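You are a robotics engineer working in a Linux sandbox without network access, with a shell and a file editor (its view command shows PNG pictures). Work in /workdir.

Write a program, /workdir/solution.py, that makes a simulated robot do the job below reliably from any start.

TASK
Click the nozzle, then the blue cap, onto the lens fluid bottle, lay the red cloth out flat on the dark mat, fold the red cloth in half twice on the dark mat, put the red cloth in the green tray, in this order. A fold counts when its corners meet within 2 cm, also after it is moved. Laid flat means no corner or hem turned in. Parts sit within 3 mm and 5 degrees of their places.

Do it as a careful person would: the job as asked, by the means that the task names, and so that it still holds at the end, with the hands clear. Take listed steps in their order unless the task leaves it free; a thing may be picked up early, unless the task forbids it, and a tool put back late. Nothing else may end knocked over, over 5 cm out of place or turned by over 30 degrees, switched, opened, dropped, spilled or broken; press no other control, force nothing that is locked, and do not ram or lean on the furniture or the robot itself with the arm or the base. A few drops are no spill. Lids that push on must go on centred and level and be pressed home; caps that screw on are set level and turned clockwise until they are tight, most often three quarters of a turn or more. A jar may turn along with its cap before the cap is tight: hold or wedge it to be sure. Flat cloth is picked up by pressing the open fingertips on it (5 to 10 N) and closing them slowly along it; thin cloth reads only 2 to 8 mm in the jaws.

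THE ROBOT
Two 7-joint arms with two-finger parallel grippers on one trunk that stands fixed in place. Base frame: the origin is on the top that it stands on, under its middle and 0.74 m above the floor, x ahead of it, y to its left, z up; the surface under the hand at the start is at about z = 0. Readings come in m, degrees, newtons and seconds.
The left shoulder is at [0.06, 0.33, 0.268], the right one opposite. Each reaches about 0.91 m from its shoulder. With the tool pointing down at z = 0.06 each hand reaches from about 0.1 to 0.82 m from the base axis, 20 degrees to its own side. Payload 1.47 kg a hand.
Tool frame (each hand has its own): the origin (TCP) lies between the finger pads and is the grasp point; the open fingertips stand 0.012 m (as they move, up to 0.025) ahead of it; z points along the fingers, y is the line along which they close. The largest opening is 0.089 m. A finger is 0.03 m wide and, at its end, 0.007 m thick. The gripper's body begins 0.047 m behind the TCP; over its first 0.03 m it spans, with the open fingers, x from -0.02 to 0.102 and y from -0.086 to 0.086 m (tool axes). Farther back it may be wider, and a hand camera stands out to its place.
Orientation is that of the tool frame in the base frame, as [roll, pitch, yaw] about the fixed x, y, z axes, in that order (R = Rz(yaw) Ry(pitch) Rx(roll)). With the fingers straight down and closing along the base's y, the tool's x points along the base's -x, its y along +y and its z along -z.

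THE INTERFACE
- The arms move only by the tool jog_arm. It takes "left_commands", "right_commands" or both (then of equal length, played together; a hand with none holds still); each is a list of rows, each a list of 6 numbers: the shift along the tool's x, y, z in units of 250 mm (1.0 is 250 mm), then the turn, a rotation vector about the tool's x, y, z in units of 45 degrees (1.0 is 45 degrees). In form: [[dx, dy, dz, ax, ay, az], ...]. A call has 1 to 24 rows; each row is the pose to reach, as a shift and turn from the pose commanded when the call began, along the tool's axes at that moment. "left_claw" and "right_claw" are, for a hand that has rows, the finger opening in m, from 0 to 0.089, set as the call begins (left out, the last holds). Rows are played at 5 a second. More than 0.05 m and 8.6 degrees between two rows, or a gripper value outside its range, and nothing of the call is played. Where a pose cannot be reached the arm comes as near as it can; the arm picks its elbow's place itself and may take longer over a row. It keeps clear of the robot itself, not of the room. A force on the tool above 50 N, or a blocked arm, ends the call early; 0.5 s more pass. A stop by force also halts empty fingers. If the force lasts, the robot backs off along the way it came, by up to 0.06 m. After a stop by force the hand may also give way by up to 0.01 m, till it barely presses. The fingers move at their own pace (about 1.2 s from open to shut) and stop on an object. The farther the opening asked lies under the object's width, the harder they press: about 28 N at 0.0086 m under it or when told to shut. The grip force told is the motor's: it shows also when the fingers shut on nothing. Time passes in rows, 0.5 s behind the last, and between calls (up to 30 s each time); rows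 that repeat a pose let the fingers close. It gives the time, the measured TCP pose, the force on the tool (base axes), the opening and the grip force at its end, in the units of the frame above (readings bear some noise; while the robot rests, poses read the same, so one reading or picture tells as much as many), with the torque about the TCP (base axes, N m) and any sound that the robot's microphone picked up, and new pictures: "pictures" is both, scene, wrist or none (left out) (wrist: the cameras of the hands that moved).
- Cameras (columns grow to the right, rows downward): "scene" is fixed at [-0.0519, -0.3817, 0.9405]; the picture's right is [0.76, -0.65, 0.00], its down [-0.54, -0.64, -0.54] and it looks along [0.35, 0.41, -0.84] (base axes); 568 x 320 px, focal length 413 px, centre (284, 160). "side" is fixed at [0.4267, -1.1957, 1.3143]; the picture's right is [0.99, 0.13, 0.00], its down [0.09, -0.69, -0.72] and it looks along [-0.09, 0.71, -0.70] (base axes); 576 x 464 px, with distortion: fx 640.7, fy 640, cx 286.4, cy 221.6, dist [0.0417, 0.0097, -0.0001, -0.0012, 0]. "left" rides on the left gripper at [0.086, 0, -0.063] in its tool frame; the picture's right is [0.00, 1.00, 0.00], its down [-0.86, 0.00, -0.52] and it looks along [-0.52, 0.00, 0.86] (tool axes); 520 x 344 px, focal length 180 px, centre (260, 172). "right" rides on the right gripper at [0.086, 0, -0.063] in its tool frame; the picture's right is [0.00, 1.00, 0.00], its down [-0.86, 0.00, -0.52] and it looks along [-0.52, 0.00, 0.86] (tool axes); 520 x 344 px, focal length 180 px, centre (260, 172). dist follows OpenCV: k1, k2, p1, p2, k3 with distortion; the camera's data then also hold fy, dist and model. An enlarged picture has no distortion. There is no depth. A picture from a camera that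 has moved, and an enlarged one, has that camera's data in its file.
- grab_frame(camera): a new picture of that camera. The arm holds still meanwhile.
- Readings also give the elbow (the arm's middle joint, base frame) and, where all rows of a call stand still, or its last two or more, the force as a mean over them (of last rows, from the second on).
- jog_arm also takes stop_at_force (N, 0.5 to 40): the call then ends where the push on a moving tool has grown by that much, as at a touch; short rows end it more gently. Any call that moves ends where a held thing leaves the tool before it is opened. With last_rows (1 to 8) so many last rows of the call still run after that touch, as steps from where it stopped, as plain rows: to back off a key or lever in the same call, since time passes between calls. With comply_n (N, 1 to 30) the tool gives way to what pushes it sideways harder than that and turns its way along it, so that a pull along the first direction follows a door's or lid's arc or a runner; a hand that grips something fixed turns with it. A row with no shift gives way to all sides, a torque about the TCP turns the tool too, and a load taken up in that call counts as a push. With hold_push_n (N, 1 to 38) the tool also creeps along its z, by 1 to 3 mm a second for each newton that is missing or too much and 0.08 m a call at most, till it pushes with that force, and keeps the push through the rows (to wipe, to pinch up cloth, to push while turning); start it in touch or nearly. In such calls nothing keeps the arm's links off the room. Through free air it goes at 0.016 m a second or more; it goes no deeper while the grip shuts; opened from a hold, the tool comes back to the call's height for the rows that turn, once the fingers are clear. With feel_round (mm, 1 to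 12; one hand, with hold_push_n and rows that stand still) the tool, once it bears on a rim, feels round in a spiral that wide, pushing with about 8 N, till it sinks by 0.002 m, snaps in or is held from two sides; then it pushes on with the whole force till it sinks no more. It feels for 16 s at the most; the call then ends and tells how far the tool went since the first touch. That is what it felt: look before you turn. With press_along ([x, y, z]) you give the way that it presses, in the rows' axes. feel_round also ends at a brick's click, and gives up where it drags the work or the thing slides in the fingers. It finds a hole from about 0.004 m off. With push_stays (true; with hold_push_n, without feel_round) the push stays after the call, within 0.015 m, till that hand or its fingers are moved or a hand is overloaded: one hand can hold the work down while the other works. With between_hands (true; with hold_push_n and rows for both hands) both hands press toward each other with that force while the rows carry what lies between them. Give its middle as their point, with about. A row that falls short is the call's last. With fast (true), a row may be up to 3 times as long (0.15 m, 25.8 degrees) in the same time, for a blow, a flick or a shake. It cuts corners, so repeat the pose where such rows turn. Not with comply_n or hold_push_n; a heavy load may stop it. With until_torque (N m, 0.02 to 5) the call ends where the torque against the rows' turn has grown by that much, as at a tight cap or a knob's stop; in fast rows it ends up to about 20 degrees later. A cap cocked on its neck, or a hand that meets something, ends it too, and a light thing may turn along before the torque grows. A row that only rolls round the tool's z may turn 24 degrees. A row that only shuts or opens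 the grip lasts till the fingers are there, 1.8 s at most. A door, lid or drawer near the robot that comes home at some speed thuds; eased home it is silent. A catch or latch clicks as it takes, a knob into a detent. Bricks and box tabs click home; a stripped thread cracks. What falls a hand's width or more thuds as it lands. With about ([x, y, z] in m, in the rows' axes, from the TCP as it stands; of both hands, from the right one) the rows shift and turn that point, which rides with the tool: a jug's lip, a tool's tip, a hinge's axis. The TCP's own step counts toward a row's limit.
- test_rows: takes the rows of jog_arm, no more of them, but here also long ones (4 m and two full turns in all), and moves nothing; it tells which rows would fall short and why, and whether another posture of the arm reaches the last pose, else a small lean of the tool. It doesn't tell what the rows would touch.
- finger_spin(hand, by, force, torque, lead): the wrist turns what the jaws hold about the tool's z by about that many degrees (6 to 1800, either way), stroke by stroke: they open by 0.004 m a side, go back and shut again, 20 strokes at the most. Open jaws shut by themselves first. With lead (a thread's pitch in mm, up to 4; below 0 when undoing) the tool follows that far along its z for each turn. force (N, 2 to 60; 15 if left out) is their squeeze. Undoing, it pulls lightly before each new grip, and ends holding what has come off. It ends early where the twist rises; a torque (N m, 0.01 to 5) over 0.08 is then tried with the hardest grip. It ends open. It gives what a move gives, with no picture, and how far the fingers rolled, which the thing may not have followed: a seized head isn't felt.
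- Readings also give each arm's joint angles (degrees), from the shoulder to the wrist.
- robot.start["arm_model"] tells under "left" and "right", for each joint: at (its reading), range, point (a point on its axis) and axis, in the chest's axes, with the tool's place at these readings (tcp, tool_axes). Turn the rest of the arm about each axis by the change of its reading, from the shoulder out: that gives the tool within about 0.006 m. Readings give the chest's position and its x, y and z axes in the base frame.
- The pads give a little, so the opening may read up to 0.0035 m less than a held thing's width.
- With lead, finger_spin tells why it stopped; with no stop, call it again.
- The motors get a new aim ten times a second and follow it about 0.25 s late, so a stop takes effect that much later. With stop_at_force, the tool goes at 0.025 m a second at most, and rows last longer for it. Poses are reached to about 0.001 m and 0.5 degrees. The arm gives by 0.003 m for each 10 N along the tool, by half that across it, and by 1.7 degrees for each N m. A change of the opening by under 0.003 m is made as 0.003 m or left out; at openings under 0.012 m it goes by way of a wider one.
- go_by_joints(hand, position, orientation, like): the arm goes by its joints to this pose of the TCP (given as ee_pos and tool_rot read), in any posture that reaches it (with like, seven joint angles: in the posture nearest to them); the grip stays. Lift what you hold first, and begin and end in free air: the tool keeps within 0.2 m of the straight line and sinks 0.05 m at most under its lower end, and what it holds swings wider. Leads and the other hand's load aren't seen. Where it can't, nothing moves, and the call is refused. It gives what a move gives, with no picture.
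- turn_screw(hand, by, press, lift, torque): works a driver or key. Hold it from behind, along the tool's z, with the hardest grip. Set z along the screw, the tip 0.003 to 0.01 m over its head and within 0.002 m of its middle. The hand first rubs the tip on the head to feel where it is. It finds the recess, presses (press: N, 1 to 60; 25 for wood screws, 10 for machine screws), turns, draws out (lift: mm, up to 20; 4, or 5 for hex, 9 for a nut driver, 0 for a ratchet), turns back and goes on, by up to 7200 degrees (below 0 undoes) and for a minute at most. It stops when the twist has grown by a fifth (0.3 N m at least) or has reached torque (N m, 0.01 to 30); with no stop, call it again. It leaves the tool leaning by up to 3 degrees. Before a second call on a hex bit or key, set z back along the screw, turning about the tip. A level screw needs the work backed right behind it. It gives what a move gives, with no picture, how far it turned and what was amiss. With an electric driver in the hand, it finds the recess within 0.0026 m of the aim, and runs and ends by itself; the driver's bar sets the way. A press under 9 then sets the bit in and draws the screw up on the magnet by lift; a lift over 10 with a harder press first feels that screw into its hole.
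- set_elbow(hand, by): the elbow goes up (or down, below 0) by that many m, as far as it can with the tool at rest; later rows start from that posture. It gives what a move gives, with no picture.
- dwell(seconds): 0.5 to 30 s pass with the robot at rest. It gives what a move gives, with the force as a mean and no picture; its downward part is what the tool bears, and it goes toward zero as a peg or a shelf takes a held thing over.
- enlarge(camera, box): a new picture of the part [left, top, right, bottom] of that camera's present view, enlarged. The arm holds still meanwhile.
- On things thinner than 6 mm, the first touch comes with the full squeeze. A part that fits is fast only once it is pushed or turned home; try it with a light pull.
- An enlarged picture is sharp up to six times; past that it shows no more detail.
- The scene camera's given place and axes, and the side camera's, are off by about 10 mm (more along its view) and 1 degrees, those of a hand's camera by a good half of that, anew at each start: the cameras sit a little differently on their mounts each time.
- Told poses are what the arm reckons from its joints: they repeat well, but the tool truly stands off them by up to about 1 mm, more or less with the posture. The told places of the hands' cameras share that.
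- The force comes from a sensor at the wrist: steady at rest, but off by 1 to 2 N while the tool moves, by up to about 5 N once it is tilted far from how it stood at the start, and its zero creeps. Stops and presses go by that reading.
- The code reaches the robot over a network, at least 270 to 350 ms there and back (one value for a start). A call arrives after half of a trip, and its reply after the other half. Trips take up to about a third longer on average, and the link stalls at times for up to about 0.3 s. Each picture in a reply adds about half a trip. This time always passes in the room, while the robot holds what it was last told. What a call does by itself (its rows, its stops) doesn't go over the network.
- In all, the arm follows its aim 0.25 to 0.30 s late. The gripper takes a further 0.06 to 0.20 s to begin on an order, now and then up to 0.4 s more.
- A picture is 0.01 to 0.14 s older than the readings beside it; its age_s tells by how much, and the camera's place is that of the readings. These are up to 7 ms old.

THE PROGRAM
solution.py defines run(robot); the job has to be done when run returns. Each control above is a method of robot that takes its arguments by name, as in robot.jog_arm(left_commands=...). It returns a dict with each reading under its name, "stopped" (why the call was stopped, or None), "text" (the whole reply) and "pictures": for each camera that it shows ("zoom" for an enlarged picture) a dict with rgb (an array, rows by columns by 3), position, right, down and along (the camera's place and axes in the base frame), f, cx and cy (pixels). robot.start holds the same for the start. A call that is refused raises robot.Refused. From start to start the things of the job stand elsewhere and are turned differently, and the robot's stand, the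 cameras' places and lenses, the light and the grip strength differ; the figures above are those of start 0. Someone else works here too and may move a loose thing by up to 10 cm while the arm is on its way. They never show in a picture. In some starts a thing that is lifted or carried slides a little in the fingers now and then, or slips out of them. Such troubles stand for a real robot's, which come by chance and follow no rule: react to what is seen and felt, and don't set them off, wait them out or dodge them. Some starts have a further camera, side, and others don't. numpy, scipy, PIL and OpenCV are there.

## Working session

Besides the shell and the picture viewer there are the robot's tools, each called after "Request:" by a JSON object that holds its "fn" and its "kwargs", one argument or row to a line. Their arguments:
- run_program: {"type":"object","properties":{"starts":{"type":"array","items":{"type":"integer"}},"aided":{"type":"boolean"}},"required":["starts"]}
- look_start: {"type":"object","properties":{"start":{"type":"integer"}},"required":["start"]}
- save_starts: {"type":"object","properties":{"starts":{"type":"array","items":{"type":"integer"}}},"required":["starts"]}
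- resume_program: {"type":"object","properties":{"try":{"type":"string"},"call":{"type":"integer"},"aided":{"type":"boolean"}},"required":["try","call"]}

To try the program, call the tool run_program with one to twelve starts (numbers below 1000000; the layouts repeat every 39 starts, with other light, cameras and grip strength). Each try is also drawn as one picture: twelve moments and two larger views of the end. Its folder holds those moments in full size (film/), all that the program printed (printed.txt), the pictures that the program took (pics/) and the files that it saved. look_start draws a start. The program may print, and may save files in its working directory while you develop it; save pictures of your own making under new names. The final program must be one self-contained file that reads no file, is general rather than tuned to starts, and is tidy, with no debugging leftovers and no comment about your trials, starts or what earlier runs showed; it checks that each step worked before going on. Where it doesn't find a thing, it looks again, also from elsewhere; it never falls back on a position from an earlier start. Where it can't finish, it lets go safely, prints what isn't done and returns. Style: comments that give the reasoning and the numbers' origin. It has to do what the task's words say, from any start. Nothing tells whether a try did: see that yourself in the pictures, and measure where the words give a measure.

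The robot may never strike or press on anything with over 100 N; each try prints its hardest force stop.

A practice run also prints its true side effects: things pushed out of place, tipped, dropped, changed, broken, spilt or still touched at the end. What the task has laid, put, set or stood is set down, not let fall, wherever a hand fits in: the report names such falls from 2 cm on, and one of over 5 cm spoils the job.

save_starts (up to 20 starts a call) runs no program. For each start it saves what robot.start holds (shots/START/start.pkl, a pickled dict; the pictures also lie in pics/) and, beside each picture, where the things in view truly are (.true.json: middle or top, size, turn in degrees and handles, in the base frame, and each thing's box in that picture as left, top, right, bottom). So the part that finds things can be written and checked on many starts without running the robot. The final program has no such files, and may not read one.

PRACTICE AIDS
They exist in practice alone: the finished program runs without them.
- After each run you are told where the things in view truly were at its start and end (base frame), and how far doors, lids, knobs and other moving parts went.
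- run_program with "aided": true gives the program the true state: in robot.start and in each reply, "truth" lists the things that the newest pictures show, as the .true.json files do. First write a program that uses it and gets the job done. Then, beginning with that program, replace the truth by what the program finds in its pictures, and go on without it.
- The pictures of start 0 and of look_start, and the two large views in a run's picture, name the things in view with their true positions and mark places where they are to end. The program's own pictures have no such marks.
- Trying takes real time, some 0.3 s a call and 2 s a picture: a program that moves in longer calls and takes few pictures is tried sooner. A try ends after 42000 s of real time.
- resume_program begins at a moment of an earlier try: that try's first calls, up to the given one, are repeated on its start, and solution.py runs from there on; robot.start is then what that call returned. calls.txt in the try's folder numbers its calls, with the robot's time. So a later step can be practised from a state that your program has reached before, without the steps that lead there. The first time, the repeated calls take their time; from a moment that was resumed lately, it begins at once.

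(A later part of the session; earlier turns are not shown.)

Request:
{"fn": "run_program", "kwargs": {
  "starts": [0,1,7,8,9,10,14,15,16,18,24,26],
  "aided": true
}}

```text
start 0: the program ran to its end; ended at 563 s after 275 calls; force stops 0; side effects: none; picture: runs/081_start0/film.png
truly, at the start (base frame, m): lens fluid bottle middle [0.31, -0.103, 0.037], turned -63.0 degrees; white dropper nozzle middle [0.166, -0.038, 0.014], turned 156.0 degrees; blue dropper cap middle [0.131, -0.139, 0.01], turned -75.0 degrees; red cloth middle [0.303, -0.249, 0.016], its own corners [[0.217, -0.185, 0.01], [0.269, -0.231, 0.001], [0.283, -0.377, 0.001], [0.428, -0.242, 0.001]], 31% lying open; dark mat top [0.405, 0.23, 0.0], turned 90.0 degrees; cloth tray top [0.554, -0.075, 0.004], turned -73.0 degrees; green tray middle [0.554, -0.075, 0.011], turned -73.0 degrees; pegged wooden platter middle [0.305, -0.57, 0.019], turned -90.0 degrees
truly, at the end (base frame, m): lens fluid bottle middle [0.31, -0.103, 0.037], turned -63.0 degrees; white dropper nozzle middle [0.166, -0.038, 0.014], turned 156.0 degrees; blue dropper cap middle [0.131, -0.139, 0.01], turned -75.0 degrees; red cloth middle [0.559, -0.058, 0.007], its own corners [[0.478, -0.001, 0.006], [0.481, 0.002, 0.007], [0.475, -0.003, 0.008], [0.485, 0.0, 0.005]], 26% lying open; dark mat top [0.405, 0.23, 0.0], turned 90.0 degrees; cloth tray top [0.554, -0.075, 0.004], turned -73.0 degrees; folded green t-shirt middle [0.305, 0.601, 0.03], turned -89.0 degrees; folded orange t-shirt middle [0.311, 0.607, 0.01], turned -91.0 degrees; small yellow t-shirt middle [0.588, 0.62, 0.035], its own corners (two of the hem, then the upper outer ends) [[0.491, 0.599, 0.002], [0.581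, 0.585, 0.001], [0.66, 0.55, 0.001], [0.554, 0.718, 0.001]], the middle of its top edge [0.686, 0.659, 0.008], 23% lying open; green tray middle [0.554, -0.075, 0.011], turned -73.0 degrees; pegged wooden platter middle [0.305, -0.57, 0.019], turned -90.0 degrees; nylon glide ring middle [0.12, -0.495, 0.006], turned 90.0 degrees
| flat7 S7 P12 <C> P8 <A> P8 <B> P8 T11 t563

start 1: the program ran to its end; ended at 718 s after 330 calls; force stops 0; side effects: none; picture: runs/081_start1/film.png
truly, at the start (base frame, m): lens fluid bottle middle [0.261, -0.082, 0.037], turned -107.0 degrees; white dropper nozzle middle [0.107, 0.08, 0.014], turned 165.0 degrees; blue dropper cap middle [0.266, -0.152, 0.01], turned 27.0 degrees; red cloth middle [0.202, -0.256, 0.014], its own corners [[0.13, -0.196, 0.002], [0.093, -0.235, 0.001], [0.185, -0.386, 0.001], [0.312, -0.322, 0.001]], 29% lying open; dark mat top [0.355, 0.23, 0.0], turned 90.0 degrees; cloth tray top [0.499, -0.165, 0.004], turned -78.0 degrees; green tray middle [0.499, -0.165, 0.011], turned -78.0 degrees; pegged wooden platter middle [0.255, -0.57, 0.019], turned -90.0 degrees
truly, at the end (base frame, m): lens fluid bottle middle [0.261, -0.082, 0.037], turned -107.0 degrees; white dropper nozzle middle [0.107, 0.08, 0.014], turned 165.0 degrees; blue dropper cap middle [0.266, -0.152, 0.01], turned 27.0 degrees; red cloth middle [0.507, -0.162, 0.013], its own corners [[0.452, -0.065, 0.018], [0.437, -0.093, 0.017], [0.47, -0.119, 0.016], [0.501, -0.074, 0.009]], 29% lying open; dark mat top [0.355, 0.23, 0.0], turned 90.0 degrees; cloth tray top [0.499, -0.165, 0.004], turned -78.0 degrees; folded green t-shirt middle [0.255, 0.601, 0.03], turned -89.0 degrees; folded orange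 t-shirt middle [0.261, 0.607, 0.01], turned -91.0 degrees; green tray middle [0.499, -0.165, 0.011], turned -78.0 degrees; small yellow t-shirt middle [0.538, 0.62, 0.035], its own corners (two of the hem, then the upper outer ends) [[0.441, 0.599, 0.002], [0.531, 0.585, 0.001], [0.61, 0.549, 0.001], [0.504, 0.718, 0.001]], the middle of its top edge [0.636, 0.659, 0.008], 23% lying open; pegged wooden platter middle [0.255, -0.57, 0.019], turned -90.0 degrees
| flat9 S6 P22! <B> P18! <C> x <A> P64! T67! t718

start 7: the program ran to its end; ended at 496 s after 241 calls; force stops 0; side effects: none; picture: runs/081_start7/film.png
truly, at the start (base frame, m): lens fluid bottle middle [0.282, -0.086, 0.037], turned -90.0 degrees; white dropper nozzle middle [0.219, -0.109, 0.014], turned 65.0 degrees; blue dropper cap middle [0.157, -0.174, 0.01], turned -83.0 degrees; red cloth middle [0.253, -0.299, 0.016], its own corners [[0.167, -0.235, 0.01], [0.219, -0.281, 0.001], [0.233, -0.427, 0.001], [0.378, -0.292, 0.001]], 31% lying open; dark mat top [0.355, 0.18, 0.0], turned 90.0 degrees; cloth tray top [0.527, -0.219, 0.004], turned -115.0 degrees; pegged wooden platter middle [0.255, -0.62, 0.019], turned -90.0 degrees; green tray middle [0.527, -0.219, 0.011], turned -115.0 degrees
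truly, at the end (base frame, m): lens fluid bottle middle [0.282, -0.086, 0.037], turned -90.0 degrees; white dropper nozzle middle [0.219, -0.109, 0.014], turned 65.0 degrees; blue dropper cap middle [0.157, -0.174, 0.01], turned -83.0 degrees; red cloth middle [0.532, -0.207, 0.007], its own corners [[0.497, -0.112, 0.005], [0.498, -0.115, 0.009], [0.49, -0.118, 0.009], [0.496, -0.118, 0.005]], 27% lying open; dark mat top [0.355, 0.18, 0.0], turned 90.0 degrees; cloth tray top [0.527, -0.219, 0.004], turned -115.0 degrees; folded green t-shirt middle [0.255, 0.551, 0.03], turned -89.0 degrees; folded orange t-shirt middle [0.261, 0.557, 0.01], turned -91.0 degrees; green tray middle [0.527, -0.219, 0.011], turned -115.0 degrees; small yellow t-shirt middle [0.538, 0.57, 0.035], its own corners (two of the hem, then the upper outer ends) [[0.441, 0.549, 0.002], [0.531, 0.535, 0.001], [0.61, 0.499, 0.001], [0.504, 0.668, 0.001]], the middle of its top edge [0.636, 0.609, 0.008], 23% lying open
| flat5 S5 P16! <B> P15! <C> P12 <A> P11 T10 t496

start 8: the program ran to its end; ended at 578 s after 274 calls; force stops 0; side effects: none; picture: runs/081_start8/film.png
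truly, at the start (base frame, m): lens fluid bottle middle [0.139, -0.046, 0.037], turned -142.0 degrees; white dropper nozzle middle [0.318, -0.096, 0.014], turned 142.0 degrees; blue dropper cap middle [0.101, -0.147, 0.01], turned -180.0 degrees; red cloth middle [0.303, -0.299, 0.016], its own corners [[0.217, -0.235, 0.01], [0.269, -0.281, 0.001], [0.283, -0.427, 0.001], [0.428, -0.292, 0.001]], 31% lying open; dark mat top [0.405, 0.18, 0.0], turned 90.0 degrees; cloth tray top [0.548, -0.124, 0.004], turned -74.0 degrees; pegged wooden platter middle [0.305, -0.62, 0.019], turned -90.0 degrees; nylon glide ring middle [0.12, -0.545, 0.006], turned 90.0 degrees; green tray middle [0.548, -0.124, 0.011], turned -74.0 degrees
truly, at the end (base frame, m): lens fluid bottle middle [0.139, -0.046, 0.037], turned -142.0 degrees; white dropper nozzle middle [0.318, -0.096, 0.014], turned 142.0 degrees; blue dropper cap middle [0.101, -0.147, 0.01], turned -180.0 degrees; red cloth middle [0.552, -0.105, 0.007], its own corners [[0.475, -0.041, 0.007], [0.476, -0.043, 0.011], [0.471, -0.048, 0.011], [0.479, -0.044, 0.005]], 27% lying open; dark mat top [0.405, 0.18, 0.0], turned 90.0 degrees; cloth tray top [0.548, -0.124, 0.004], turned -74.0 degrees; folded green t-shirt middle [0.305, 0.551, 0.03], turned -89.0 degrees; folded orange t-shirt middle [0.311, 0.556, 0.01], turned -91.0 degrees; green tray middle [0.548, -0.124, 0.011], turned -74.0 degrees; small yellow t-shirt middle [0.589, 0.57, 0.035], its own corners (two of the hem, then the upper outer ends) [[0.491, 0.548, 0.002], [0.581, 0.534, 0.001], [0.66, 0.499, 0.001], [0.554, 0.668, 0.001]], the middle of its top edge [0.686, 0.609, 0.008], 23% lying open
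| flat6 S5 P15 <C> P11 <A> P11 <B> P16 T11 t578

start 9: the program ran to its end; ended at 576 s after 287 calls; force stops 0; side effects: none; picture: runs/081_start9/film.png
truly, at the start (base frame, m): lens fluid bottle middle [0.299, -0.079, 0.037], turned 71.0 degrees; white dropper nozzle middle [0.197, -0.188, 0.014], turned -138.0 degrees; blue dropper cap middle [0.156, -0.074, 0.01], turned 0.0 degrees; red cloth middle [0.264, -0.3, 0.014], its own corners [[0.196, -0.225, 0.005], [0.151, -0.284, 0.02], [0.261, -0.441, 0.001], [0.383, -0.36, 0.001]], 32% lying open; dark mat top [0.405, 0.18, 0.0], turned 90.0 degrees; cloth tray top [0.584, -0.097, 0.004], turned -70.0 degrees; green tray middle [0.584, -0.097, 0.011], turned -70.0 degrees; pegged wooden platter middle [0.305, -0.62, 0.019], turned -90.0 degrees; window handle middle [0.779, -0.544, 0.537], turned to 0.0 degrees (shut 0.0, open 90.0)
truly, at the end (base frame, m): lens fluid bottle middle [0.299, -0.079, 0.037], turned 71.0 degrees; white dropper nozzle middle [0.197, -0.188, 0.014], turned -138.0 degrees; blue dropper cap middle [0.156, -0.074, 0.01], turned 0.0 degrees; red cloth middle [0.586, -0.086, 0.008], its own corners [[0.585, 0.015, 0.005], [0.569, 0.01, 0.009], [0.566, 0.008, 0.005], [0.584, 0.012, 0.005]], 27% lying open; dark mat top [0.405, 0.18, 0.0], turned 90.0 degrees; cloth tray top [0.584, -0.097, 0.004], turned -70.0 degrees; folded green t-shirt middle [0.305, 0.551, 0.03], turned -89.0 degrees; folded orange t-shirt middle [0.311, 0.556, 0.01], turned -91.0 degrees; small yellow t-shirt middle [0.589, 0.57, 0.035], its own corners (two of the hem, then the upper outer ends) [[0.491, 0.548, 0.002], [0.581, 0.534, 0.001], [0.66, 0.499, 0.001], [0.554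, 0.668, 0.001]], the middle of its top edge [0.686, 0.609, 0.008], 23% lying open; green tray middle [0.584, -0.097, 0.011], turned -70.0 degrees
truly, parts that move: window handle turns from 0 (shut) to 90 (open) degrees: 0 at the start, 0 to 0 on the way, 0 at the end
| flat7 S6 P26! <A> P26! <B> P19! <C> P23! T20! t576

start 10: the program ran to its end; ended at 578 s after 283 calls; force stops 0; side effects: none; picture: runs/081_start10/film.png
truly, at the start (base frame, m): lens fluid bottle middle [0.244, -0.098, 0.037], turned -67.0 degrees; white dropper nozzle middle [0.056, -0.167, 0.014], turned -65.0 degrees; blue dropper cap middle [0.172, -0.03, 0.01], turned 47.0 degrees; red cloth middle [0.238, -0.243, 0.017], its own corners [[0.153, -0.178, 0.005], [0.189, -0.248, 0.001], [0.229, -0.37, 0.001], [0.372, -0.255, 0.001]], 31% lying open; dark mat top [0.355, 0.23, 0.0], turned 90.0 degrees; cloth tray top [0.526, -0.136, 0.004], turned -94.0 degrees; pegged wooden platter middle [0.255, -0.57, 0.019], turned -90.0 degrees; iron carousel foot middle [0.265, -0.825, 0.042], turned -90.0 degrees; red spindle knob middle [0.07, -0.665, 0.01], turned 90.0 degrees; grey lens cup middle [0.07, -0.755, 0.011], turned 90.0 degrees; brass collar middle [0.07, -0.585, 0.004], turned 90.0 degrees; green tray middle [0.526, -0.136, 0.011], turned -94.0 degrees; nylon glide ring middle [0.07, -0.495, 0.006], turned 90.0 degrees; yellow-taped lens middle [0.265, -0.99, 0.024], turned -70.0 degrees; blue-taped lens middle [0.165, -0.99, 0.029], turned -80.0 degrees
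truly, at the end (base frame, m): lens fluid bottle middle [0.244, -0.098, 0.037], turned -67.0 degrees; white dropper nozzle middle [0.056, -0.167, 0.014], turned -65.0 degrees; blue dropper cap middle [0.172, -0.03, 0.01], turned 47.0 degrees; red cloth middle [0.489, -0.099, 0.012], its own corners [[0.383, -0.009, 0.001], [0.515, -0.071, 0.008], [0.481, -0.099, 0.017], [0.421, -0.021, 0.002]], 37% lying open; dark mat top [0.355, 0.23, 0.0], turned 90.0 degrees; cloth tray top [0.526, -0.14, 0.004], turned -94.0 degrees; folded green t-shirt middle [0.255, 0.601, 0.03], turned -89.0 degrees; folded orange t-shirt middle [0.261, 0.606, 0.01], turned -91.0 degrees; small yellow t-shirt middle [0.539, 0.62, 0.035], its own corners (two of the hem, then the upper outer ends) [[0.441, 0.598, 0.002], [0.531, 0.584, 0.001], [0.61, 0.549, 0.001], [0.504, 0.718, 0.001]], the middle of its top edge [0.636, 0.659, 0.008], 23% lying open; green tray middle [0.526, -0.14, 0.011], turned -94.0 degrees; pegged wooden platter middle [0.255, -0.57, 0.019], turned -90.0 degrees
| flat7 S6 P15 <B> P11 <C> x <A> P75! T146! t578

start 14: the program ran to its end; ended at 636 s after 308 calls; force stops 0; side effects: none; picture: runs/081_start14/film.png
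truly, at the start (base frame, m): lens fluid bottle middle [0.359, -0.193, 0.037], turned 107.0 degrees; white dropper nozzle middle [0.349, -0.125, 0.014], turned 120.0 degrees; blue dropper cap middle [0.094, -0.091, 0.01], turned 68.0 degrees; red cloth middle [0.303, -0.299, 0.016], its own corners [[0.217, -0.235, 0.01], [0.269, -0.281, 0.001], [0.283, -0.427, 0.001], [0.428, -0.292, 0.001]], 31% lying open; dark mat top [0.405, 0.18, 0.0], turned 90.0 degrees; cloth tray top [0.564, -0.127, 0.004], turned -91.0 degrees; green tray middle [0.564, -0.127, 0.011], turned -91.0 degrees
truly, at the end (base frame, m): lens fluid bottle middle [0.359, -0.193, 0.037], turned 107.0 degrees; white dropper nozzle middle [0.349, -0.125, 0.014], turned 120.0 degrees; blue dropper cap middle [0.094, -0.091, 0.01], turned 68.0 degrees; red cloth middle [0.571, -0.109, 0.007], its own corners [[0.509, -0.03, 0.009], [0.504, -0.041, 0.014], [0.504, -0.037, 0.005], [0.506, -0.033, 0.006]], 27% lying open; dark mat top [0.405, 0.18, 0.0], turned 90.0 degrees; cloth tray top [0.564, -0.127, 0.004], turned -91.0 degrees; folded green t-shirt middle [0.305, 0.551, 0.03], turned -89.0 degrees; folded orange t-shirt middle [0.311, 0.557, 0.01], turned -91.0 degrees; green tray middle [0.564, -0.127, 0.011], turned -91.0 degrees; small yellow t-shirt middle [0.588, 0.57, 0.035], its own corners (two of the hem, then the upper outer ends) [[0.491, 0.549, 0.002], [0.581, 0.535, 0.001], [0.66, 0.5, 0.001], [0.554, 0.668, 0.001]], the middle of its top edge [0.686, 0.609, 0.008], 23% lying open
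| flat8 S5 P15! <A> P13! <B> P14! <C> P13 T13 t636

start 15: the program ran to its end; ended at 511 s after 239 calls; force stops 0; side effects: none; picture: runs/081_start15/film.png
truly, at the start (base frame, m): lens fluid bottle middle [0.134, -0.22, 0.037], turned 87.0 degrees; white dropper nozzle middle [0.225, -0.201, 0.014], turned -90.0 degrees; blue dropper cap middle [0.09, -0.108, 0.01], turned 108.0 degrees; red cloth middle [0.253, -0.349, 0.016], its own corners [[0.167, -0.285, 0.01], [0.219, -0.331, 0.001], [0.233, -0.477, 0.001], [0.378, -0.342, 0.001]], 31% lying open; dark mat top [0.355, 0.13, 0.0], turned 90.0 degrees; cloth tray top [0.478, -0.17, 0.004], turned -106.0 degrees; green tray middle [0.478, -0.17, 0.011], turned -106.0 degrees; pegged wooden platter middle [0.255, -0.67, 0.019], turned -90.0 degrees
truly, at the end (base frame, m): lens fluid bottle middle [0.134, -0.22, 0.037], turned 87.0 degrees; white dropper nozzle middle [0.225, -0.201, 0.014], turned -90.0 degrees; blue dropper cap middle [0.09, -0.108, 0.01], turned 108.0 degrees; red cloth middle [0.432, 0.155, 0.002], its own corners [[0.286, 0.285, 0.007], [0.301, 0.002, 0.001], [0.557, 0.014, 0.001], [0.558, 0.304, 0.001]], 89% lying open; dark mat top [0.355, 0.13, 0.0], turned 90.0 degrees; cloth tray top [0.478, -0.17, 0.004], turned -106.0 degrees; folded green t-shirt middle [0.255, 0.501, 0.03], turned -89.0 degrees; folded orange t-shirt middle [0.261, 0.507, 0.01], turned -91.0 degrees; green tray middle [0.478, -0.17, 0.011], turned -106.0 degrees; small yellow t-shirt middle [0.538, 0.52, 0.035], its own corners (two of the hem, then the upper outer ends) [[0.441, 0.499, 0.002], [0.531, 0.485, 0.001], [0.61, 0.449, 0.001], [0.504, 0.618, 0.001]],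 the middle of its top edge [0.636, 0.559, 0.008], 23% lying open
Stopped: time. Not done: lay the cloth out flat; fold the cloth twice; put the cloth in the tray.
t510

start 16: the program ran to its end; ended at 616 s after 288 calls; force stops 0; side effects: none; picture: runs/081_start16/film.png
truly, at the start (base frame, m): lens fluid bottle middle [0.319, -0.033, 0.037], turned 82.0 degrees; white dropper nozzle middle [0.147, 0.013, 0.014], turned 63.0 degrees; blue dropper cap middle [0.145, -0.074, 0.01], turned -27.0 degrees; red cloth middle [0.266, -0.246, 0.015], its own corners [[0.185, -0.185, 0.005], [0.142, -0.219, 0.001], [0.256, -0.378, 0.001], [0.39, -0.297, 0.002]], 33% lying open; dark mat top [0.405, 0.23, 0.0], turned 90.0 degrees; cloth tray top [0.571, -0.143, 0.004], turned -63.0 degrees; green tray middle [0.571, -0.143, 0.011], turned -63.0 degrees; pegged wooden platter middle [0.305, -0.57, 0.019], turned -90.0 degrees
truly, at the end (base frame, m): lens fluid bottle middle [0.319, -0.033, 0.037], turned 82.0 degrees; white dropper nozzle middle [0.147, 0.013, 0.014], turned 63.0 degrees; blue dropper cap middle [0.145, -0.074, 0.01], turned -27.0 degrees; red cloth middle [0.572, -0.131, 0.007], its own corners [[0.566, -0.032, 0.007], [0.565, -0.035, 0.012], [0.556, -0.036, 0.005], [0.562, -0.031, 0.007]], 27% lying open; dark mat top [0.405, 0.23, 0.0], turned 90.0 degrees; cloth tray top [0.571, -0.143, 0.004], turned -63.0 degrees; folded green t-shirt middle [0.305, 0.601, 0.03], turned -89.0 degrees; folded orange t-shirt middle [0.311, 0.607, 0.01], turned -91.0 degrees; green tray middle [0.571, -0.143, 0.011], turned -63.0 degrees; small yellow t-shirt middle [0.588, 0.62, 0.035], its own corners (two of the hem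, then the upper outer ends) [[0.491, 0.599, 0.002], [0.581, 0.585, 0.001], [0.66, 0.55, 0.001], [0.554, 0.718, 0.001]], the middle of its top edge [0.686, 0.659, 0.008], 23% lying open; pegged wooden platter middle [0.305, -0.57, 0.019], turned -90.0 degrees; nylon glide ring middle [0.12, -0.495, 0.006], turned 90.0 degrees
| flat7 S6 P16 <A> P11 <B> P12 <C> P13 T11 t616

start 18: the program ran to its end; ended at 504 s after 242 calls; force stops 0; side effects: none; picture: runs/081_start18/film.png
truly, at the start (base frame, m): lens fluid bottle middle [0.341, -0.112, 0.037], turned -85.0 degrees; white dropper nozzle middle [0.18, -0.125, 0.014], turned 11.0 degrees; blue dropper cap middle [0.226, -0.144, 0.01], turned 95.0 degrees; red cloth middle [0.303, -0.299, 0.016], its own corners [[0.217, -0.235, 0.01], [0.269, -0.281, 0.001], [0.283, -0.427, 0.001], [0.428, -0.292, 0.001]], 31% lying open; dark mat top [0.405, 0.18, 0.0], turned 90.0 degrees; cloth tray top [0.546, -0.173, 0.004], turned -80.0 degrees; green tray middle [0.546, -0.173, 0.011], turned -80.0 degrees; pegged wooden platter middle [0.305, -0.62, 0.019], turned -90.0 degrees; nylon glide ring middle [0.12, -0.545, 0.006], turned 90.0 degrees
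truly, at the end (base frame, m): lens fluid bottle middle [0.341, -0.112, 0.037], turned -85.0 degrees; white dropper nozzle middle [0.18, -0.125, 0.014], turned 11.0 degrees; blue dropper cap middle [0.226, -0.144, 0.01], turned 95.0 degrees; red cloth middle [0.393, 0.16, 0.002], its own corners [[0.266, -0.001, 0.001], [0.54, 0.023, 0.001], [0.533, 0.307, 0.001], [0.242, 0.284, 0.001]], 95% lying open; dark mat top [0.405, 0.18, 0.0], turned 90.0 degrees; cloth tray top [0.546, -0.173, 0.004], turned -80.0 degrees; folded green t-shirt middle [0.305, 0.551, 0.03], turned -89.0 degrees; folded orange t-shirt middle [0.311, 0.556, 0.01], turned -91.0 degrees; green tray middle [0.546, -0.173, 0.011], turned -80.0 degrees; small yellow t-shirt middle [0.589, 0.57, 0.035], its own corners (two of the hem, then the upper outer ends) [[0.491, 0.548, 0.002], [0.581, 0.534, 0.001], [0.66, 0.499, 0.001], [0.554, 0.668, 0.001]], the middle of its top edge [0.686, 0.609, 0.008], 23% lying open
Stopped: time. Not done: lay the cloth out flat; fold the cloth twice; put the cloth in the tray.
t504

start 24: the program ran to its end; ended at 531 s after 265 calls; force stops 0; side effects: none; picture: runs/081_start24/film.png
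truly, at the start (base frame, m): lens fluid bottle middle [0.247, -0.057, 0.037], turned -21.0 degrees; white dropper nozzle middle [0.322, -0.168, 0.014], turned -26.0 degrees; blue dropper cap middle [0.092, -0.081, 0.01], turned -20.0 degrees; red cloth middle [0.253, -0.249, 0.016], its own corners [[0.167, -0.185, 0.01], [0.219, -0.231, 0.001], [0.233, -0.377, 0.001], [0.378, -0.242, 0.001]], 31% lying open; dark mat top [0.355, 0.23, 0.0], turned 90.0 degrees; cloth tray top [0.515, -0.084, 0.004], turned -56.0 degrees; green tray middle [0.515, -0.084, 0.011], turned -56.0 degrees
truly, at the end (base frame, m): lens fluid bottle middle [0.247, -0.057, 0.037], turned -21.0 degrees; white dropper nozzle middle [0.322, -0.168, 0.014], turned -26.0 degrees; blue dropper cap middle [0.092, -0.081, 0.01], turned -20.0 degrees; red cloth middle [0.511, -0.089, 0.016], its own corners [[0.519, -0.049, 0.026], [0.495, 0.009, 0.005], [0.503, 0.009, 0.015], [0.503, -0.032, 0.018]], 25% lying open; dark mat top [0.355, 0.23, 0.0], turned 90.0 degrees; cloth tray top [0.515, -0.084, 0.004], turned -56.0 degrees; folded green t-shirt middle [0.255, 0.601, 0.03], turned -89.0 degrees; folded orange t-shirt middle [0.261, 0.607, 0.01], turned -91.0 degrees; small yellow t-shirt middle [0.538, 0.62, 0.035], its own corners (two of the hem, then the upper outer ends) [[0.441, 0.599, 0.002], [0.531, 0.585, 0.001], [0.61, 0.549, 0.001], [0.504, 0.718, 0.001]], the middle of its top edge [0.636, 0.659, 0.008], 23% lying open; green tray middle [0.515, -0.084, 0.011], turned -56.0 degrees; pegged wooden platter middle [0.255, -0.57, 0.019], turned -90.0 degrees
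| flat6 S5 P17 <A> P13 <B> P9 <C> x T66 t531

start 26: the program ran to its end; ended at 631 s after 303 calls; force stops 0; side effects: none; picture: runs/081_start26/film.png
truly, at the start (base frame, m): lens fluid bottle middle [0.131, -0.023, 0.037], turned 113.0 degrees; white dropper nozzle middle [0.32, -0.08, 0.014], turned 135.0 degrees; blue dropper cap middle [0.187, -0.176, 0.01], turned 23.0 degrees; red cloth middle [0.303, -0.299, 0.016], its own corners [[0.217, -0.235, 0.01], [0.269, -0.281, 0.001], [0.283, -0.427, 0.001], [0.428, -0.292, 0.001]], 31% lying open; dark mat top [0.405, 0.18, 0.0], turned 90.0 degrees; cloth tray top [0.537, -0.179, 0.004], turned -77.0 degrees; pegged wooden platter middle [0.305, -0.62, 0.019], turned -90.0 degrees; green tray middle [0.537, -0.179, 0.011], turned -77.0 degrees
truly, at the end (base frame, m): lens fluid bottle middle [0.131, -0.023, 0.037], turned 113.0 degrees; white dropper nozzle middle [0.32, -0.08, 0.014], turned 135.0 degrees; blue dropper cap middle [0.187, -0.176, 0.01], turned 23.0 degrees; red cloth middle [0.536, -0.161, 0.007], its own corners [[0.458, -0.101, 0.009], [0.455, -0.114, 0.011], [0.447, -0.117, 0.005], [0.448, -0.113, 0.007]], 27% lying open; dark mat top [0.405, 0.18, 0.0], turned 90.0 degrees; cloth tray top [0.537, -0.179, 0.004], turned -77.0 degrees; folded green t-shirt middle [0.305, 0.551, 0.03], turned -89.0 degrees; folded orange t-shirt middle [0.311, 0.557, 0.01], turned -91.0 degrees; green tray middle [0.537, -0.179, 0.011], turned -77.0 degrees; small yellow t-shirt middle [0.588, 0.57, 0.035], its own corners (two of the hem, then the upper outer ends) [[0.491, 0.549, 0.002], [0.581, 0.535, 0.001], [0.66, 0.5, 0.001], [0.554, 0.668, 0.001]], the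 middle of its top edge [0.686, 0.609, 0.008], 23% lying open
| flat8 S9 P27! <C> P20! <A> P18! <B> P23! T20! t631
```

```bash
cd /workdir && for s in 1 10 24; do grep -B14 -A1 "SETBACK" runs/081_start$s/log.txt | cut -c1-330 | grep -v "hold_push\|claw"; echo; done; for d in runs/081_*; do echo $d; grep -E "^ST |^PICK|STAGE (packet|tray)" $d/log.txt | sed -e 's/way.*| u/u/' -e 's/| at.*w/w/' -e 's/| z[^|]*//' | awk '/^ST hung/{h=$0;sub(/.*OI/,"OI",h);sub(/ptp.*spread/,"s",h);next} /^PICK/{p=$3$4$5;next} /^ST free/{f=$0;sub(/ST free */,"",f);next} {print p, h," => ",f,$7,$8,$9,$10,$11;p=""}'; done
```

```text
  #269 jog_arm t587.8 real1340 {} | r n2 [0.48, 0.1034, 0.0445] F[0.0, 0.2, -0.5] w0.0029 g27.8 J[47, 35, -4, 102, 16, 38, 26] 
PINCH [('right', 0.0029, 27.8)]
  #270 jog_arm t593.5 real1364 {} | r n24 [0.3796, 0.1858, 0.2421] F[0.0, -0.1, 0.4] w0.0029 g28.2 J[116, 15, -56, 117, -29, 27, 65] 
  #271 jog_arm t596.6 real1381 {} | r n11 [0.2693, 0.2939, 0.242] F[-0.4, 0.5, 0.4] w0.0029 g27.9 J[110, 20, -40, 109, -20, 20, 48] 
ST hung   way   8  13 -14  -7 | u   6 -10  -8  11 | z  -3   0   5  -2 | OI  18 FB  -2  -5 | ptp 21 spread 29 | at -13 -183 w 29
  #273 jog_arm t598.6 real1391 {} | r n22 [0.274, 0.2901, 0.2221] F[-0.5, 0.7, 0.8] w0.0029 g27.9 J[109, 22, -40, 111, -20, 18, 49] right hand out of reach, approached as far as the arm can: row 2 (row 2: the arm would meet the other arm; short by 0.018 m and 0.0 degrees)
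  #274 jog_arm t604.5 real1420 {} | r n24 [0.4725, 0.1077, 0.0509] F[-0.1, 0.2, 0.8] w0.0029 g27.8 J[68, 33, -20, 110, -4, 26, 50] 
  #275 jog_arm t606.1 real1429 {} | r n3 [0.4822, 0.0923, 0.0506] F[0.1, 0.2, 0.1] w0.0029 g28.3 J[46, 34, -3, 103, 15, 39, 26] 
  #276 jog_arm t607.3 real1435 {} | r n1 [0.482, 0.0924, 0.0318] F[-0.4, -0.4, 2.7] w0.0029 g27.9 J[45, 36, -2, 103, 16, 36, 26] 
  #279 jog_arm t612.3 real1463 {} | r n2 [0.4819, 0.0922, 0.0669] F[-0.2, 0.5, 0.0] w0.0545 g0.0 J[46, 32, -3, 103, 15, 40, 26] 
SETBACK the arms could not go all the way with the cloth
PICK relay ('left', 28, 0)

  #220 jog_arm t453.0 real984 {} | r n2 [0.4783, 0.1329, 0.0455] F[-0.6, -0.9, 0.3] w0.003 g28.1 J[50, 38, -5, 96, 17, 40, 29] 
PINCH [('right', 0.003, 28.1)]
  #221 jog_arm t458.8 real1012 {} | r n24 [0.3773, 0.2168, 0.2414] F[-0.7, -0.8, -0.2] w0.003 g27.6 J[110, 21, -50, 110, -23, 29, 63] 
  #222 jog_arm t461.9 real1026 {} | r n11 [0.2678, 0.3244, 0.2412] F[-0.7, -0.7, 0.0] w0.003 g27.8 J[105, 25, -34, 101, -17, 24, 46] 
ST hung   way   9  10 -12  -7 | u   2   2  -8   4 | z   0  -1   3  -2 | OI   6 FB  11  -3 | ptp 13 spread 25 | at -18 -183 w 30
  #224 jog_arm t463.7 real1033 {} | r n22 [0.2728, 0.3195, 0.2207] F[-0.6, -0.9, 0.0] w0.003 g27.8 J[104, 26, -34, 104, -18, 20, 47] right hand out of reach, approached as far as the arm can: row 2 (row 2: the arm would meet the other arm; short by 0.017 m and 0.0 degrees)
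  #225 jog_arm t469.4 real1060 {} | r n24 [0.4694, 0.1367, 0.049] F[-0.7, -0.7, 0.9] w0.003 g28.4 J[71, 37, -22, 104, -2, 29, 52] 
  #226 jog_arm t471.1 real1069 {} | r n3 [0.4783, 0.1201, 0.0495] F[-0.5, -0.6, -0.1] w0.003 g27.6 J[50, 36, -5, 99, 16, 40, 30] 
  #227 jog_arm t472.1 real1076 {} | r n1 [0.4788, 0.121, 0.0305] F[-0.8, -0.8, 3.6] w0.003 g27.6 J[49, 38, -4, 99, 16, 38, 29] 
  #230 jog_arm t477.5 real1102 {} | r n2 [0.4783, 0.1205, 0.0662] F[-0.7, -0.5, 0.1] w0.0547 g0.0 J[49, 35, -5, 98, 15, 42, 30] 
SETBACK the arms could not go all the way with the cloth
PICK relay ('left', 28, 0)

  #222 jog_arm t448.6 real922 {} | r n2 [0.4767, 0.1661, 0.0461] F[-0.5, -0.1, -0.3] w0.0028 g27.7 J[50, 42, -3, 90, 14, 42, 35] stops so far: 1
PINCH [('right', 0.0028, 27.7)]
  #223 jog_arm t454.2 real948 {} | r n24 [0.3788, 0.247, 0.2418] F[-0.8, 0.7, -0.4] w0.0028 g28.3 J[102, 24, -40, 103, -23, 32, 63] stops so far: 1
  #224 jog_arm t458.0 real965 {} | r n11 [0.2693, 0.3538, 0.2419] F[-0.7, 0.6, -0.7] w0.0028 g28.1 J[76, 28, 1, 91, -40, 32, 60] stops so far: 1
ST hung   way   6  10  -8  -8 | u   2   5  -6  -1 | z  -2   1   2  -2 | OI   1 FB  11   4 | ptp 11 spread 21 | at -18 -183 w 28
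  #226 jog_arm t459.6 real971 {} | r n22 [0.2693, 0.3539, 0.242] F[-0.7, 0.5, -0.7] w0.0028 g27.8 J[76, 28, 1, 91, -40, 32, 60] right hand out of reach, approached as far as the arm can: row 1 (row 1: the arm would meet the other arm; short by 0.019 m and 0.0 degrees) / stops so far: 1
  #227 jog_arm t465.4 real996 {} | r n24 [0.4698, 0.1688, 0.0503] F[-0.5, 0.8, -0.1] w0.0028 g27.9 J[51, 39, 3, 96, -26, 36, 69] stops so far: 1
  #228 jog_arm t466.9 real1004 {} | r n3 [0.4785, 0.1557, 0.0506] F[-0.6, 0.0, -0.3] w0.0028 g27.9 J[32, 42, 18, 91, -7, 42, 45] stops so far: 1
  #229 jog_arm t468.0 real1010 {} | r n1 [0.4799, 0.1555, 0.031] F[0.2, 0.4, 3.9] w0.0028 g28.2 J[33, 44, 18, 91, -7, 40, 45] stops so far: 1
  #232 jog_arm t473.4 real1033 {} | r n2 [0.4798, 0.1553, 0.0672] F[-0.2, 0.2, -0.5] w0.0549 g0.1 J[32, 40, 18, 91, -6, 43, 45] stops so far: 1
SETBACK the arms could not go all the way with the cloth
  #234 go_by_joints t477.0 real1036 {'hand': 'right'} | r n0 [0.3343, -0.0124, 0.2008] F[0.2, 0.1, -0.5] w0.0887 g0.2 J[43, -8, 6, 130, 1, 57, 44] stops so far: 1

runs/081_start0
 OI  10 FB  16   7 | s 26 w 40  =>  u   5  -1  -7   3 | OI   7 FB   6   2 | ptp 11 spread 12 w 220 [153.9 154.2] miss 6.4 
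('right',40,0) OI   4 FB  14   0 | s 29 w 29  =>  u  -1   1  -2   2 | OI   1 FB   4  -2 | ptp  4 spread  8 w 220 [150.7 151.8] miss 3.8 
('left',28,0) OI   1 FB   8  -3 | s 23 w 32  =>  u  -3  -1  -0   5 | OI   2 FB  -1  -8 | ptp  8 spread  8 w 220 [150.1 152.5] miss 2.9 
('left',40,30) OI   3 FB  11  -0 | s 23 w 29  =>  u   0   1  -3   2 | OI   2 FB   4  -1 | ptp  5 spread  8 w 220 [151.3 152.1] miss 3.8 
 OI   2 FB  13  -2 | s 25 w 32  =>  u  -1   3  -5   3 | OI   1 FB   8  -4 | ptp  8 spread 11 w 220 [150.8 153.7] miss 3.7 
runs/081_start1
 OI  13 FB  -5  -8 | s 28 w 41  =>  u   6 -11  -6  11 | OI  16 FB  -5  -5 | ptp 21 spread 22 w 216 [153.1 164.4] miss 8.5 
('left',40,30) OI  13 FB  -5  -8 | s 26 w 29  =>  u   5  -8  -7   9 | OI  14 FB  -1  -4 | ptp 17 spread 18 w 221 [152.1 163.1] miss 7.1 
('left',28,0) OI  20 FB  47  43 | s 83 w 29  =>  u  16 -10 -15  10 | OI  25 FB   5   6 | ptp 31 spread 64 w 221 [156.9 169.8] miss 33.5 
 OI  15 FB  22  41 | s 69 w 29  =>  u  36 -16 -25   5 | OI  41 FB   9  32 | ptp 61 spread 67 w 216 [171.8 178.5] miss 29.0 
runs/081_start10
 OI   9 FB  -1  -5 | s 33 w 34  =>  u   2  -6  -3   7 | OI   9 FB  -3  -4 | ptp 13 spread 15 w 217 [150.8 156.9] miss 3.4 
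('left',40,30) OI   8 FB   6  -2 | s 23 w 30  =>  u   2  -2  -5   5 | OI   7 FB   3  -4 | ptp 10 spread 11 w 220 [150.7 155. ] miss 5.2
('left',28,0) OI  32 FB -12 -46 | s 89 w 23  =>  u -10 -21 -11  41 | OI  31 FB -10 -51 | ptp 62 spread 75 w 217 [184.6 193.8] miss 50.0 
 OI   5 FB   7 -55 | s 119 w 23  =>  u -25  -4  -8  36 | OI  11 FB   4 -61 | ptp 61 spread 146 w 220 [162.9 258.2] miss 69.7 
runs/081_start14
 OI  10 FB   6  -3 | s 26 w 29  =>  u   4  -2  -8   5 | OI  10 FB   6  -1 | ptp 13 spread 15 w 216 [154.8 160.1] miss 9.1 
('left',28,0) OI   7 FB   5  -6 | s 26 w 32  =>  u   2  -3  -5   6 | OI   8 FB   1  -4 | ptp 11 spread 13 w 221 [150.2 159.4] miss 5.7 
('left',40,30) OI   7 FB   4  -7 | s 21 w 32  =>  u   1  -2  -5   7 | OI   8 FB   3  -6 | ptp 12 spread 14 w 221 [150.2 159.2] miss 6.4 
('right',40,0) OI   8 FB   4  -6 | s 20 w 29  =>  u   0  -2  -5   6 | OI   6 FB   3  -6 | ptp 11 spread 13 w 221 [149.3 158.3] miss 5.3 
 OI   8 FB   4  -5 | s 21 w 29  =>  u   2  -2  -5   6 | OI   8 FB   3  -4 | ptp 11 spread 13 w 221 [150.4 156.7] miss 4.6 
runs/081_start15
runs/081_start16
 OI   6 FB  -7  -4 | s 36 w 28  =>  u   2  -8   2   4 | OI   6 FB -11  -3 | ptp 13 spread 16 w 220 [152.4 154.2] miss 3.7 
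('left',28,0) OI   4 FB  -1  -4 | s 24 w 28  =>  u  -1  -5   2   4 | OI   3 FB  -8  -5 | ptp  9 spread 11 w 220 [151.3 152.5] miss 4.0 
('left',40,30) OI   6 FB  -4  -6 | s 22 w 28  =>  u   0  -5   1   4 | OI   5 FB  -6  -4 | ptp 10 spread 12 w 220 [151.9 153.9] miss 4.5 
('right',40,0) OI   7 FB  -6  -5 | s 21 w 28  =>  u  -0  -7   2   5 | OI   5 FB  -9  -5 | ptp 12 spread 13 w 220 [153.3 154.7] miss 6.5 
 OI   5 FB  -4  -3 | s 24 w 28  =>  u  -0  -6   3   4 | OI   3 FB  -9  -4 | ptp 10 spread 11 w 220 [153. 153.2] miss 5.6 
runs/081_start18
runs/081_start24
 OI   9 FB   6  -5 | s 39 w 28  =>  u  -0  -5  -2   8 | OI   7 FB  -3  -8 | ptp 13 spread 17 w 217 [152.1 158.7] miss 6.9 
('left',28,0) OI  -2 FB  16   3 | s 36 w 28  =>  u  -5  -1   1   5 | OI  -0 FB  -3 -10 | ptp 10 spread 13 w 220 [153.1 154.7] miss 5.9 
('left',40,30) OI   0 FB   9  -1 | s 20 w 28  =>  u   0   2  -2   0 | OI   0 FB   4   0 | ptp  4 spread  9 w 220 [151.5 155.1] miss 6.2 
('right',40,0) OI   4 FB  18  24 | s 62 w 28  =>  u  14  -2  -2 -10 | OI   4 FB   0  24 | ptp 24 spread 66 w 220 [150.4 154.1] miss 7.4 
runs/081_start26
 OI  11 FB -11 -12 | s 29 w 41  =>  u  -1 -13   1  13 | OI  12 FB -15 -15 | ptp 27 spread 27 w 221 [157.4 158.6] miss 15.8 
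('right',40,0) OI   9 FB  -1  -8 | s 18 w 29  =>  u  -2  -9   0  10 | OI   8 FB  -9 -12 | ptp 19 spread 20 w 221 [156.3 156.5] miss 10.3 
('left',28,0) OI   7 FB  -2 -10 | s 21 w 29  =>  u  -3  -8   2   9 | OI   6 FB  -9 -13 | ptp 17 spread 18 w 221 [155.6 155.8] miss 10.4 
('left',40,30) OI  10 FB  -2 -17 | s 22 w 36  =>  u  -3  -9  -1  13 | OI  10 FB  -8 -16 | ptp 22 spread 23 w 216 [154.1 158.7] miss 14.5 
 OI   9 FB  -1 -15 | s 20 w 36  =>  u  -4  -7  -1  12 | OI   8 FB  -7 -15 | ptp 19 spread 20 w 216 [156.3 156.9] miss 13.4 
runs/081_start7
 OI  12 FB   6   4 | s 33 w 29  =>  u   7  -6  -7   6 | OI  13 FB   1   1 | ptp 14 spread 16 w 216 [156.3 156.7] miss 9.0 
('left',40,30) OI  10 FB  13  -2 | s 18 w 31  =>  u   5  -1  -9   4 | OI  10 FB   8   1 | ptp 14 spread 15 w 221 [157.4 158.3] miss 9.9 
('right',40,0) OI   7 FB  12   1 | s 18 w 31  =>  u   4   2  -8   2 | OI   6 FB   9   1 | ptp 11 spread 12 w 221 [155.2 156.2] miss 7.4 
('left',28,0) OI   5 FB  14  -4 | s 21 w 31  =>  u   3  -1  -6   4 | OI   7 FB   6  -1 | ptp 10 spread 11 w 221 [154.6 155.9] miss 7.2 
 OI   6 FB  14  -2 | s 18 w 31  =>  u   3  -0  -6   3 | OI   6 FB   6   0 | ptp  9 spread 10 w 221 [153.2 153.4] miss 5.8 
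runs/081_start8
 OI  11 FB   4   0 | s 35 w 32  =>  u   7  -6  -5   5 | OI  11 FB  -1   2 | ptp 13 spread 15 w 224 [153.1 157.7] miss 5.7 
('right',40,0) OI  10 FB   4  -1 | s 24 w 28  =>  u   4  -4  -4   4 | OI   8 FB   1   0 | ptp  8 spread 11 w 220 [152.6 157.4] miss 4.2 
('left',28,0) OI  10 FB  11  -2 | s 27 w 28  =>  u   3  -2  -4   4 | OI   6 FB   2  -1 | ptp  8 spread 11 w 220 [151.8 157.1] miss 3.1 
('left',40,30) OI  11 FB  10   1 | s 25 w 40  =>  u   6  -0  -9   3 | OI   9 FB   8   3 | ptp 15 spread 16 w 220 [156.8 157.6] miss 6.9 
 OI   9 FB   8   1 | s 22 w 28  =>  u   2   2  -6   1 | OI   4 FB   8   1 | ptp  8 spread 11 w 220 [151.8 153.9] miss 4.7 
runs/081_start9
 OI  13 FB  -6   0 | s 26 w 32  =>  u  14 -12  -8   5 | OI  19 FB  -4   9 | ptp 26 spread 26 w 225 [150.2 159.1] miss 8.4 
('left',28,0) OI  15 FB   5   4 | s 24 w 27  =>  u  12  -5 -13   7 | OI  19 FB   8   6 | ptp 25 spread 26 w 215 [151.6 160.6] miss 12.5 
('left',40,30) OI  13 FB  -2  -2 | s 17 w 27  =>  u   9  -7  -9   7 | OI  16 FB   2   2 | ptp 18 spread 19 w 220 [150.2 160.8] miss 9.9 
('right',40,0) OI  15 FB  -1  -2 | s 20 w 27  =>  u  10  -7 -12   9 | OI  19 FB   6   1 | ptp 23 spread 23 w 220 [151.8 162.8] miss 13.1 
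 OI  12 FB  -1  -3 | s 17 w 27  =>  u   8 -10  -7   9 | OI  17 FB  -3  -1 | ptp 19 spread 20 w 220 [151.3 162.3] miss 11.0 
```

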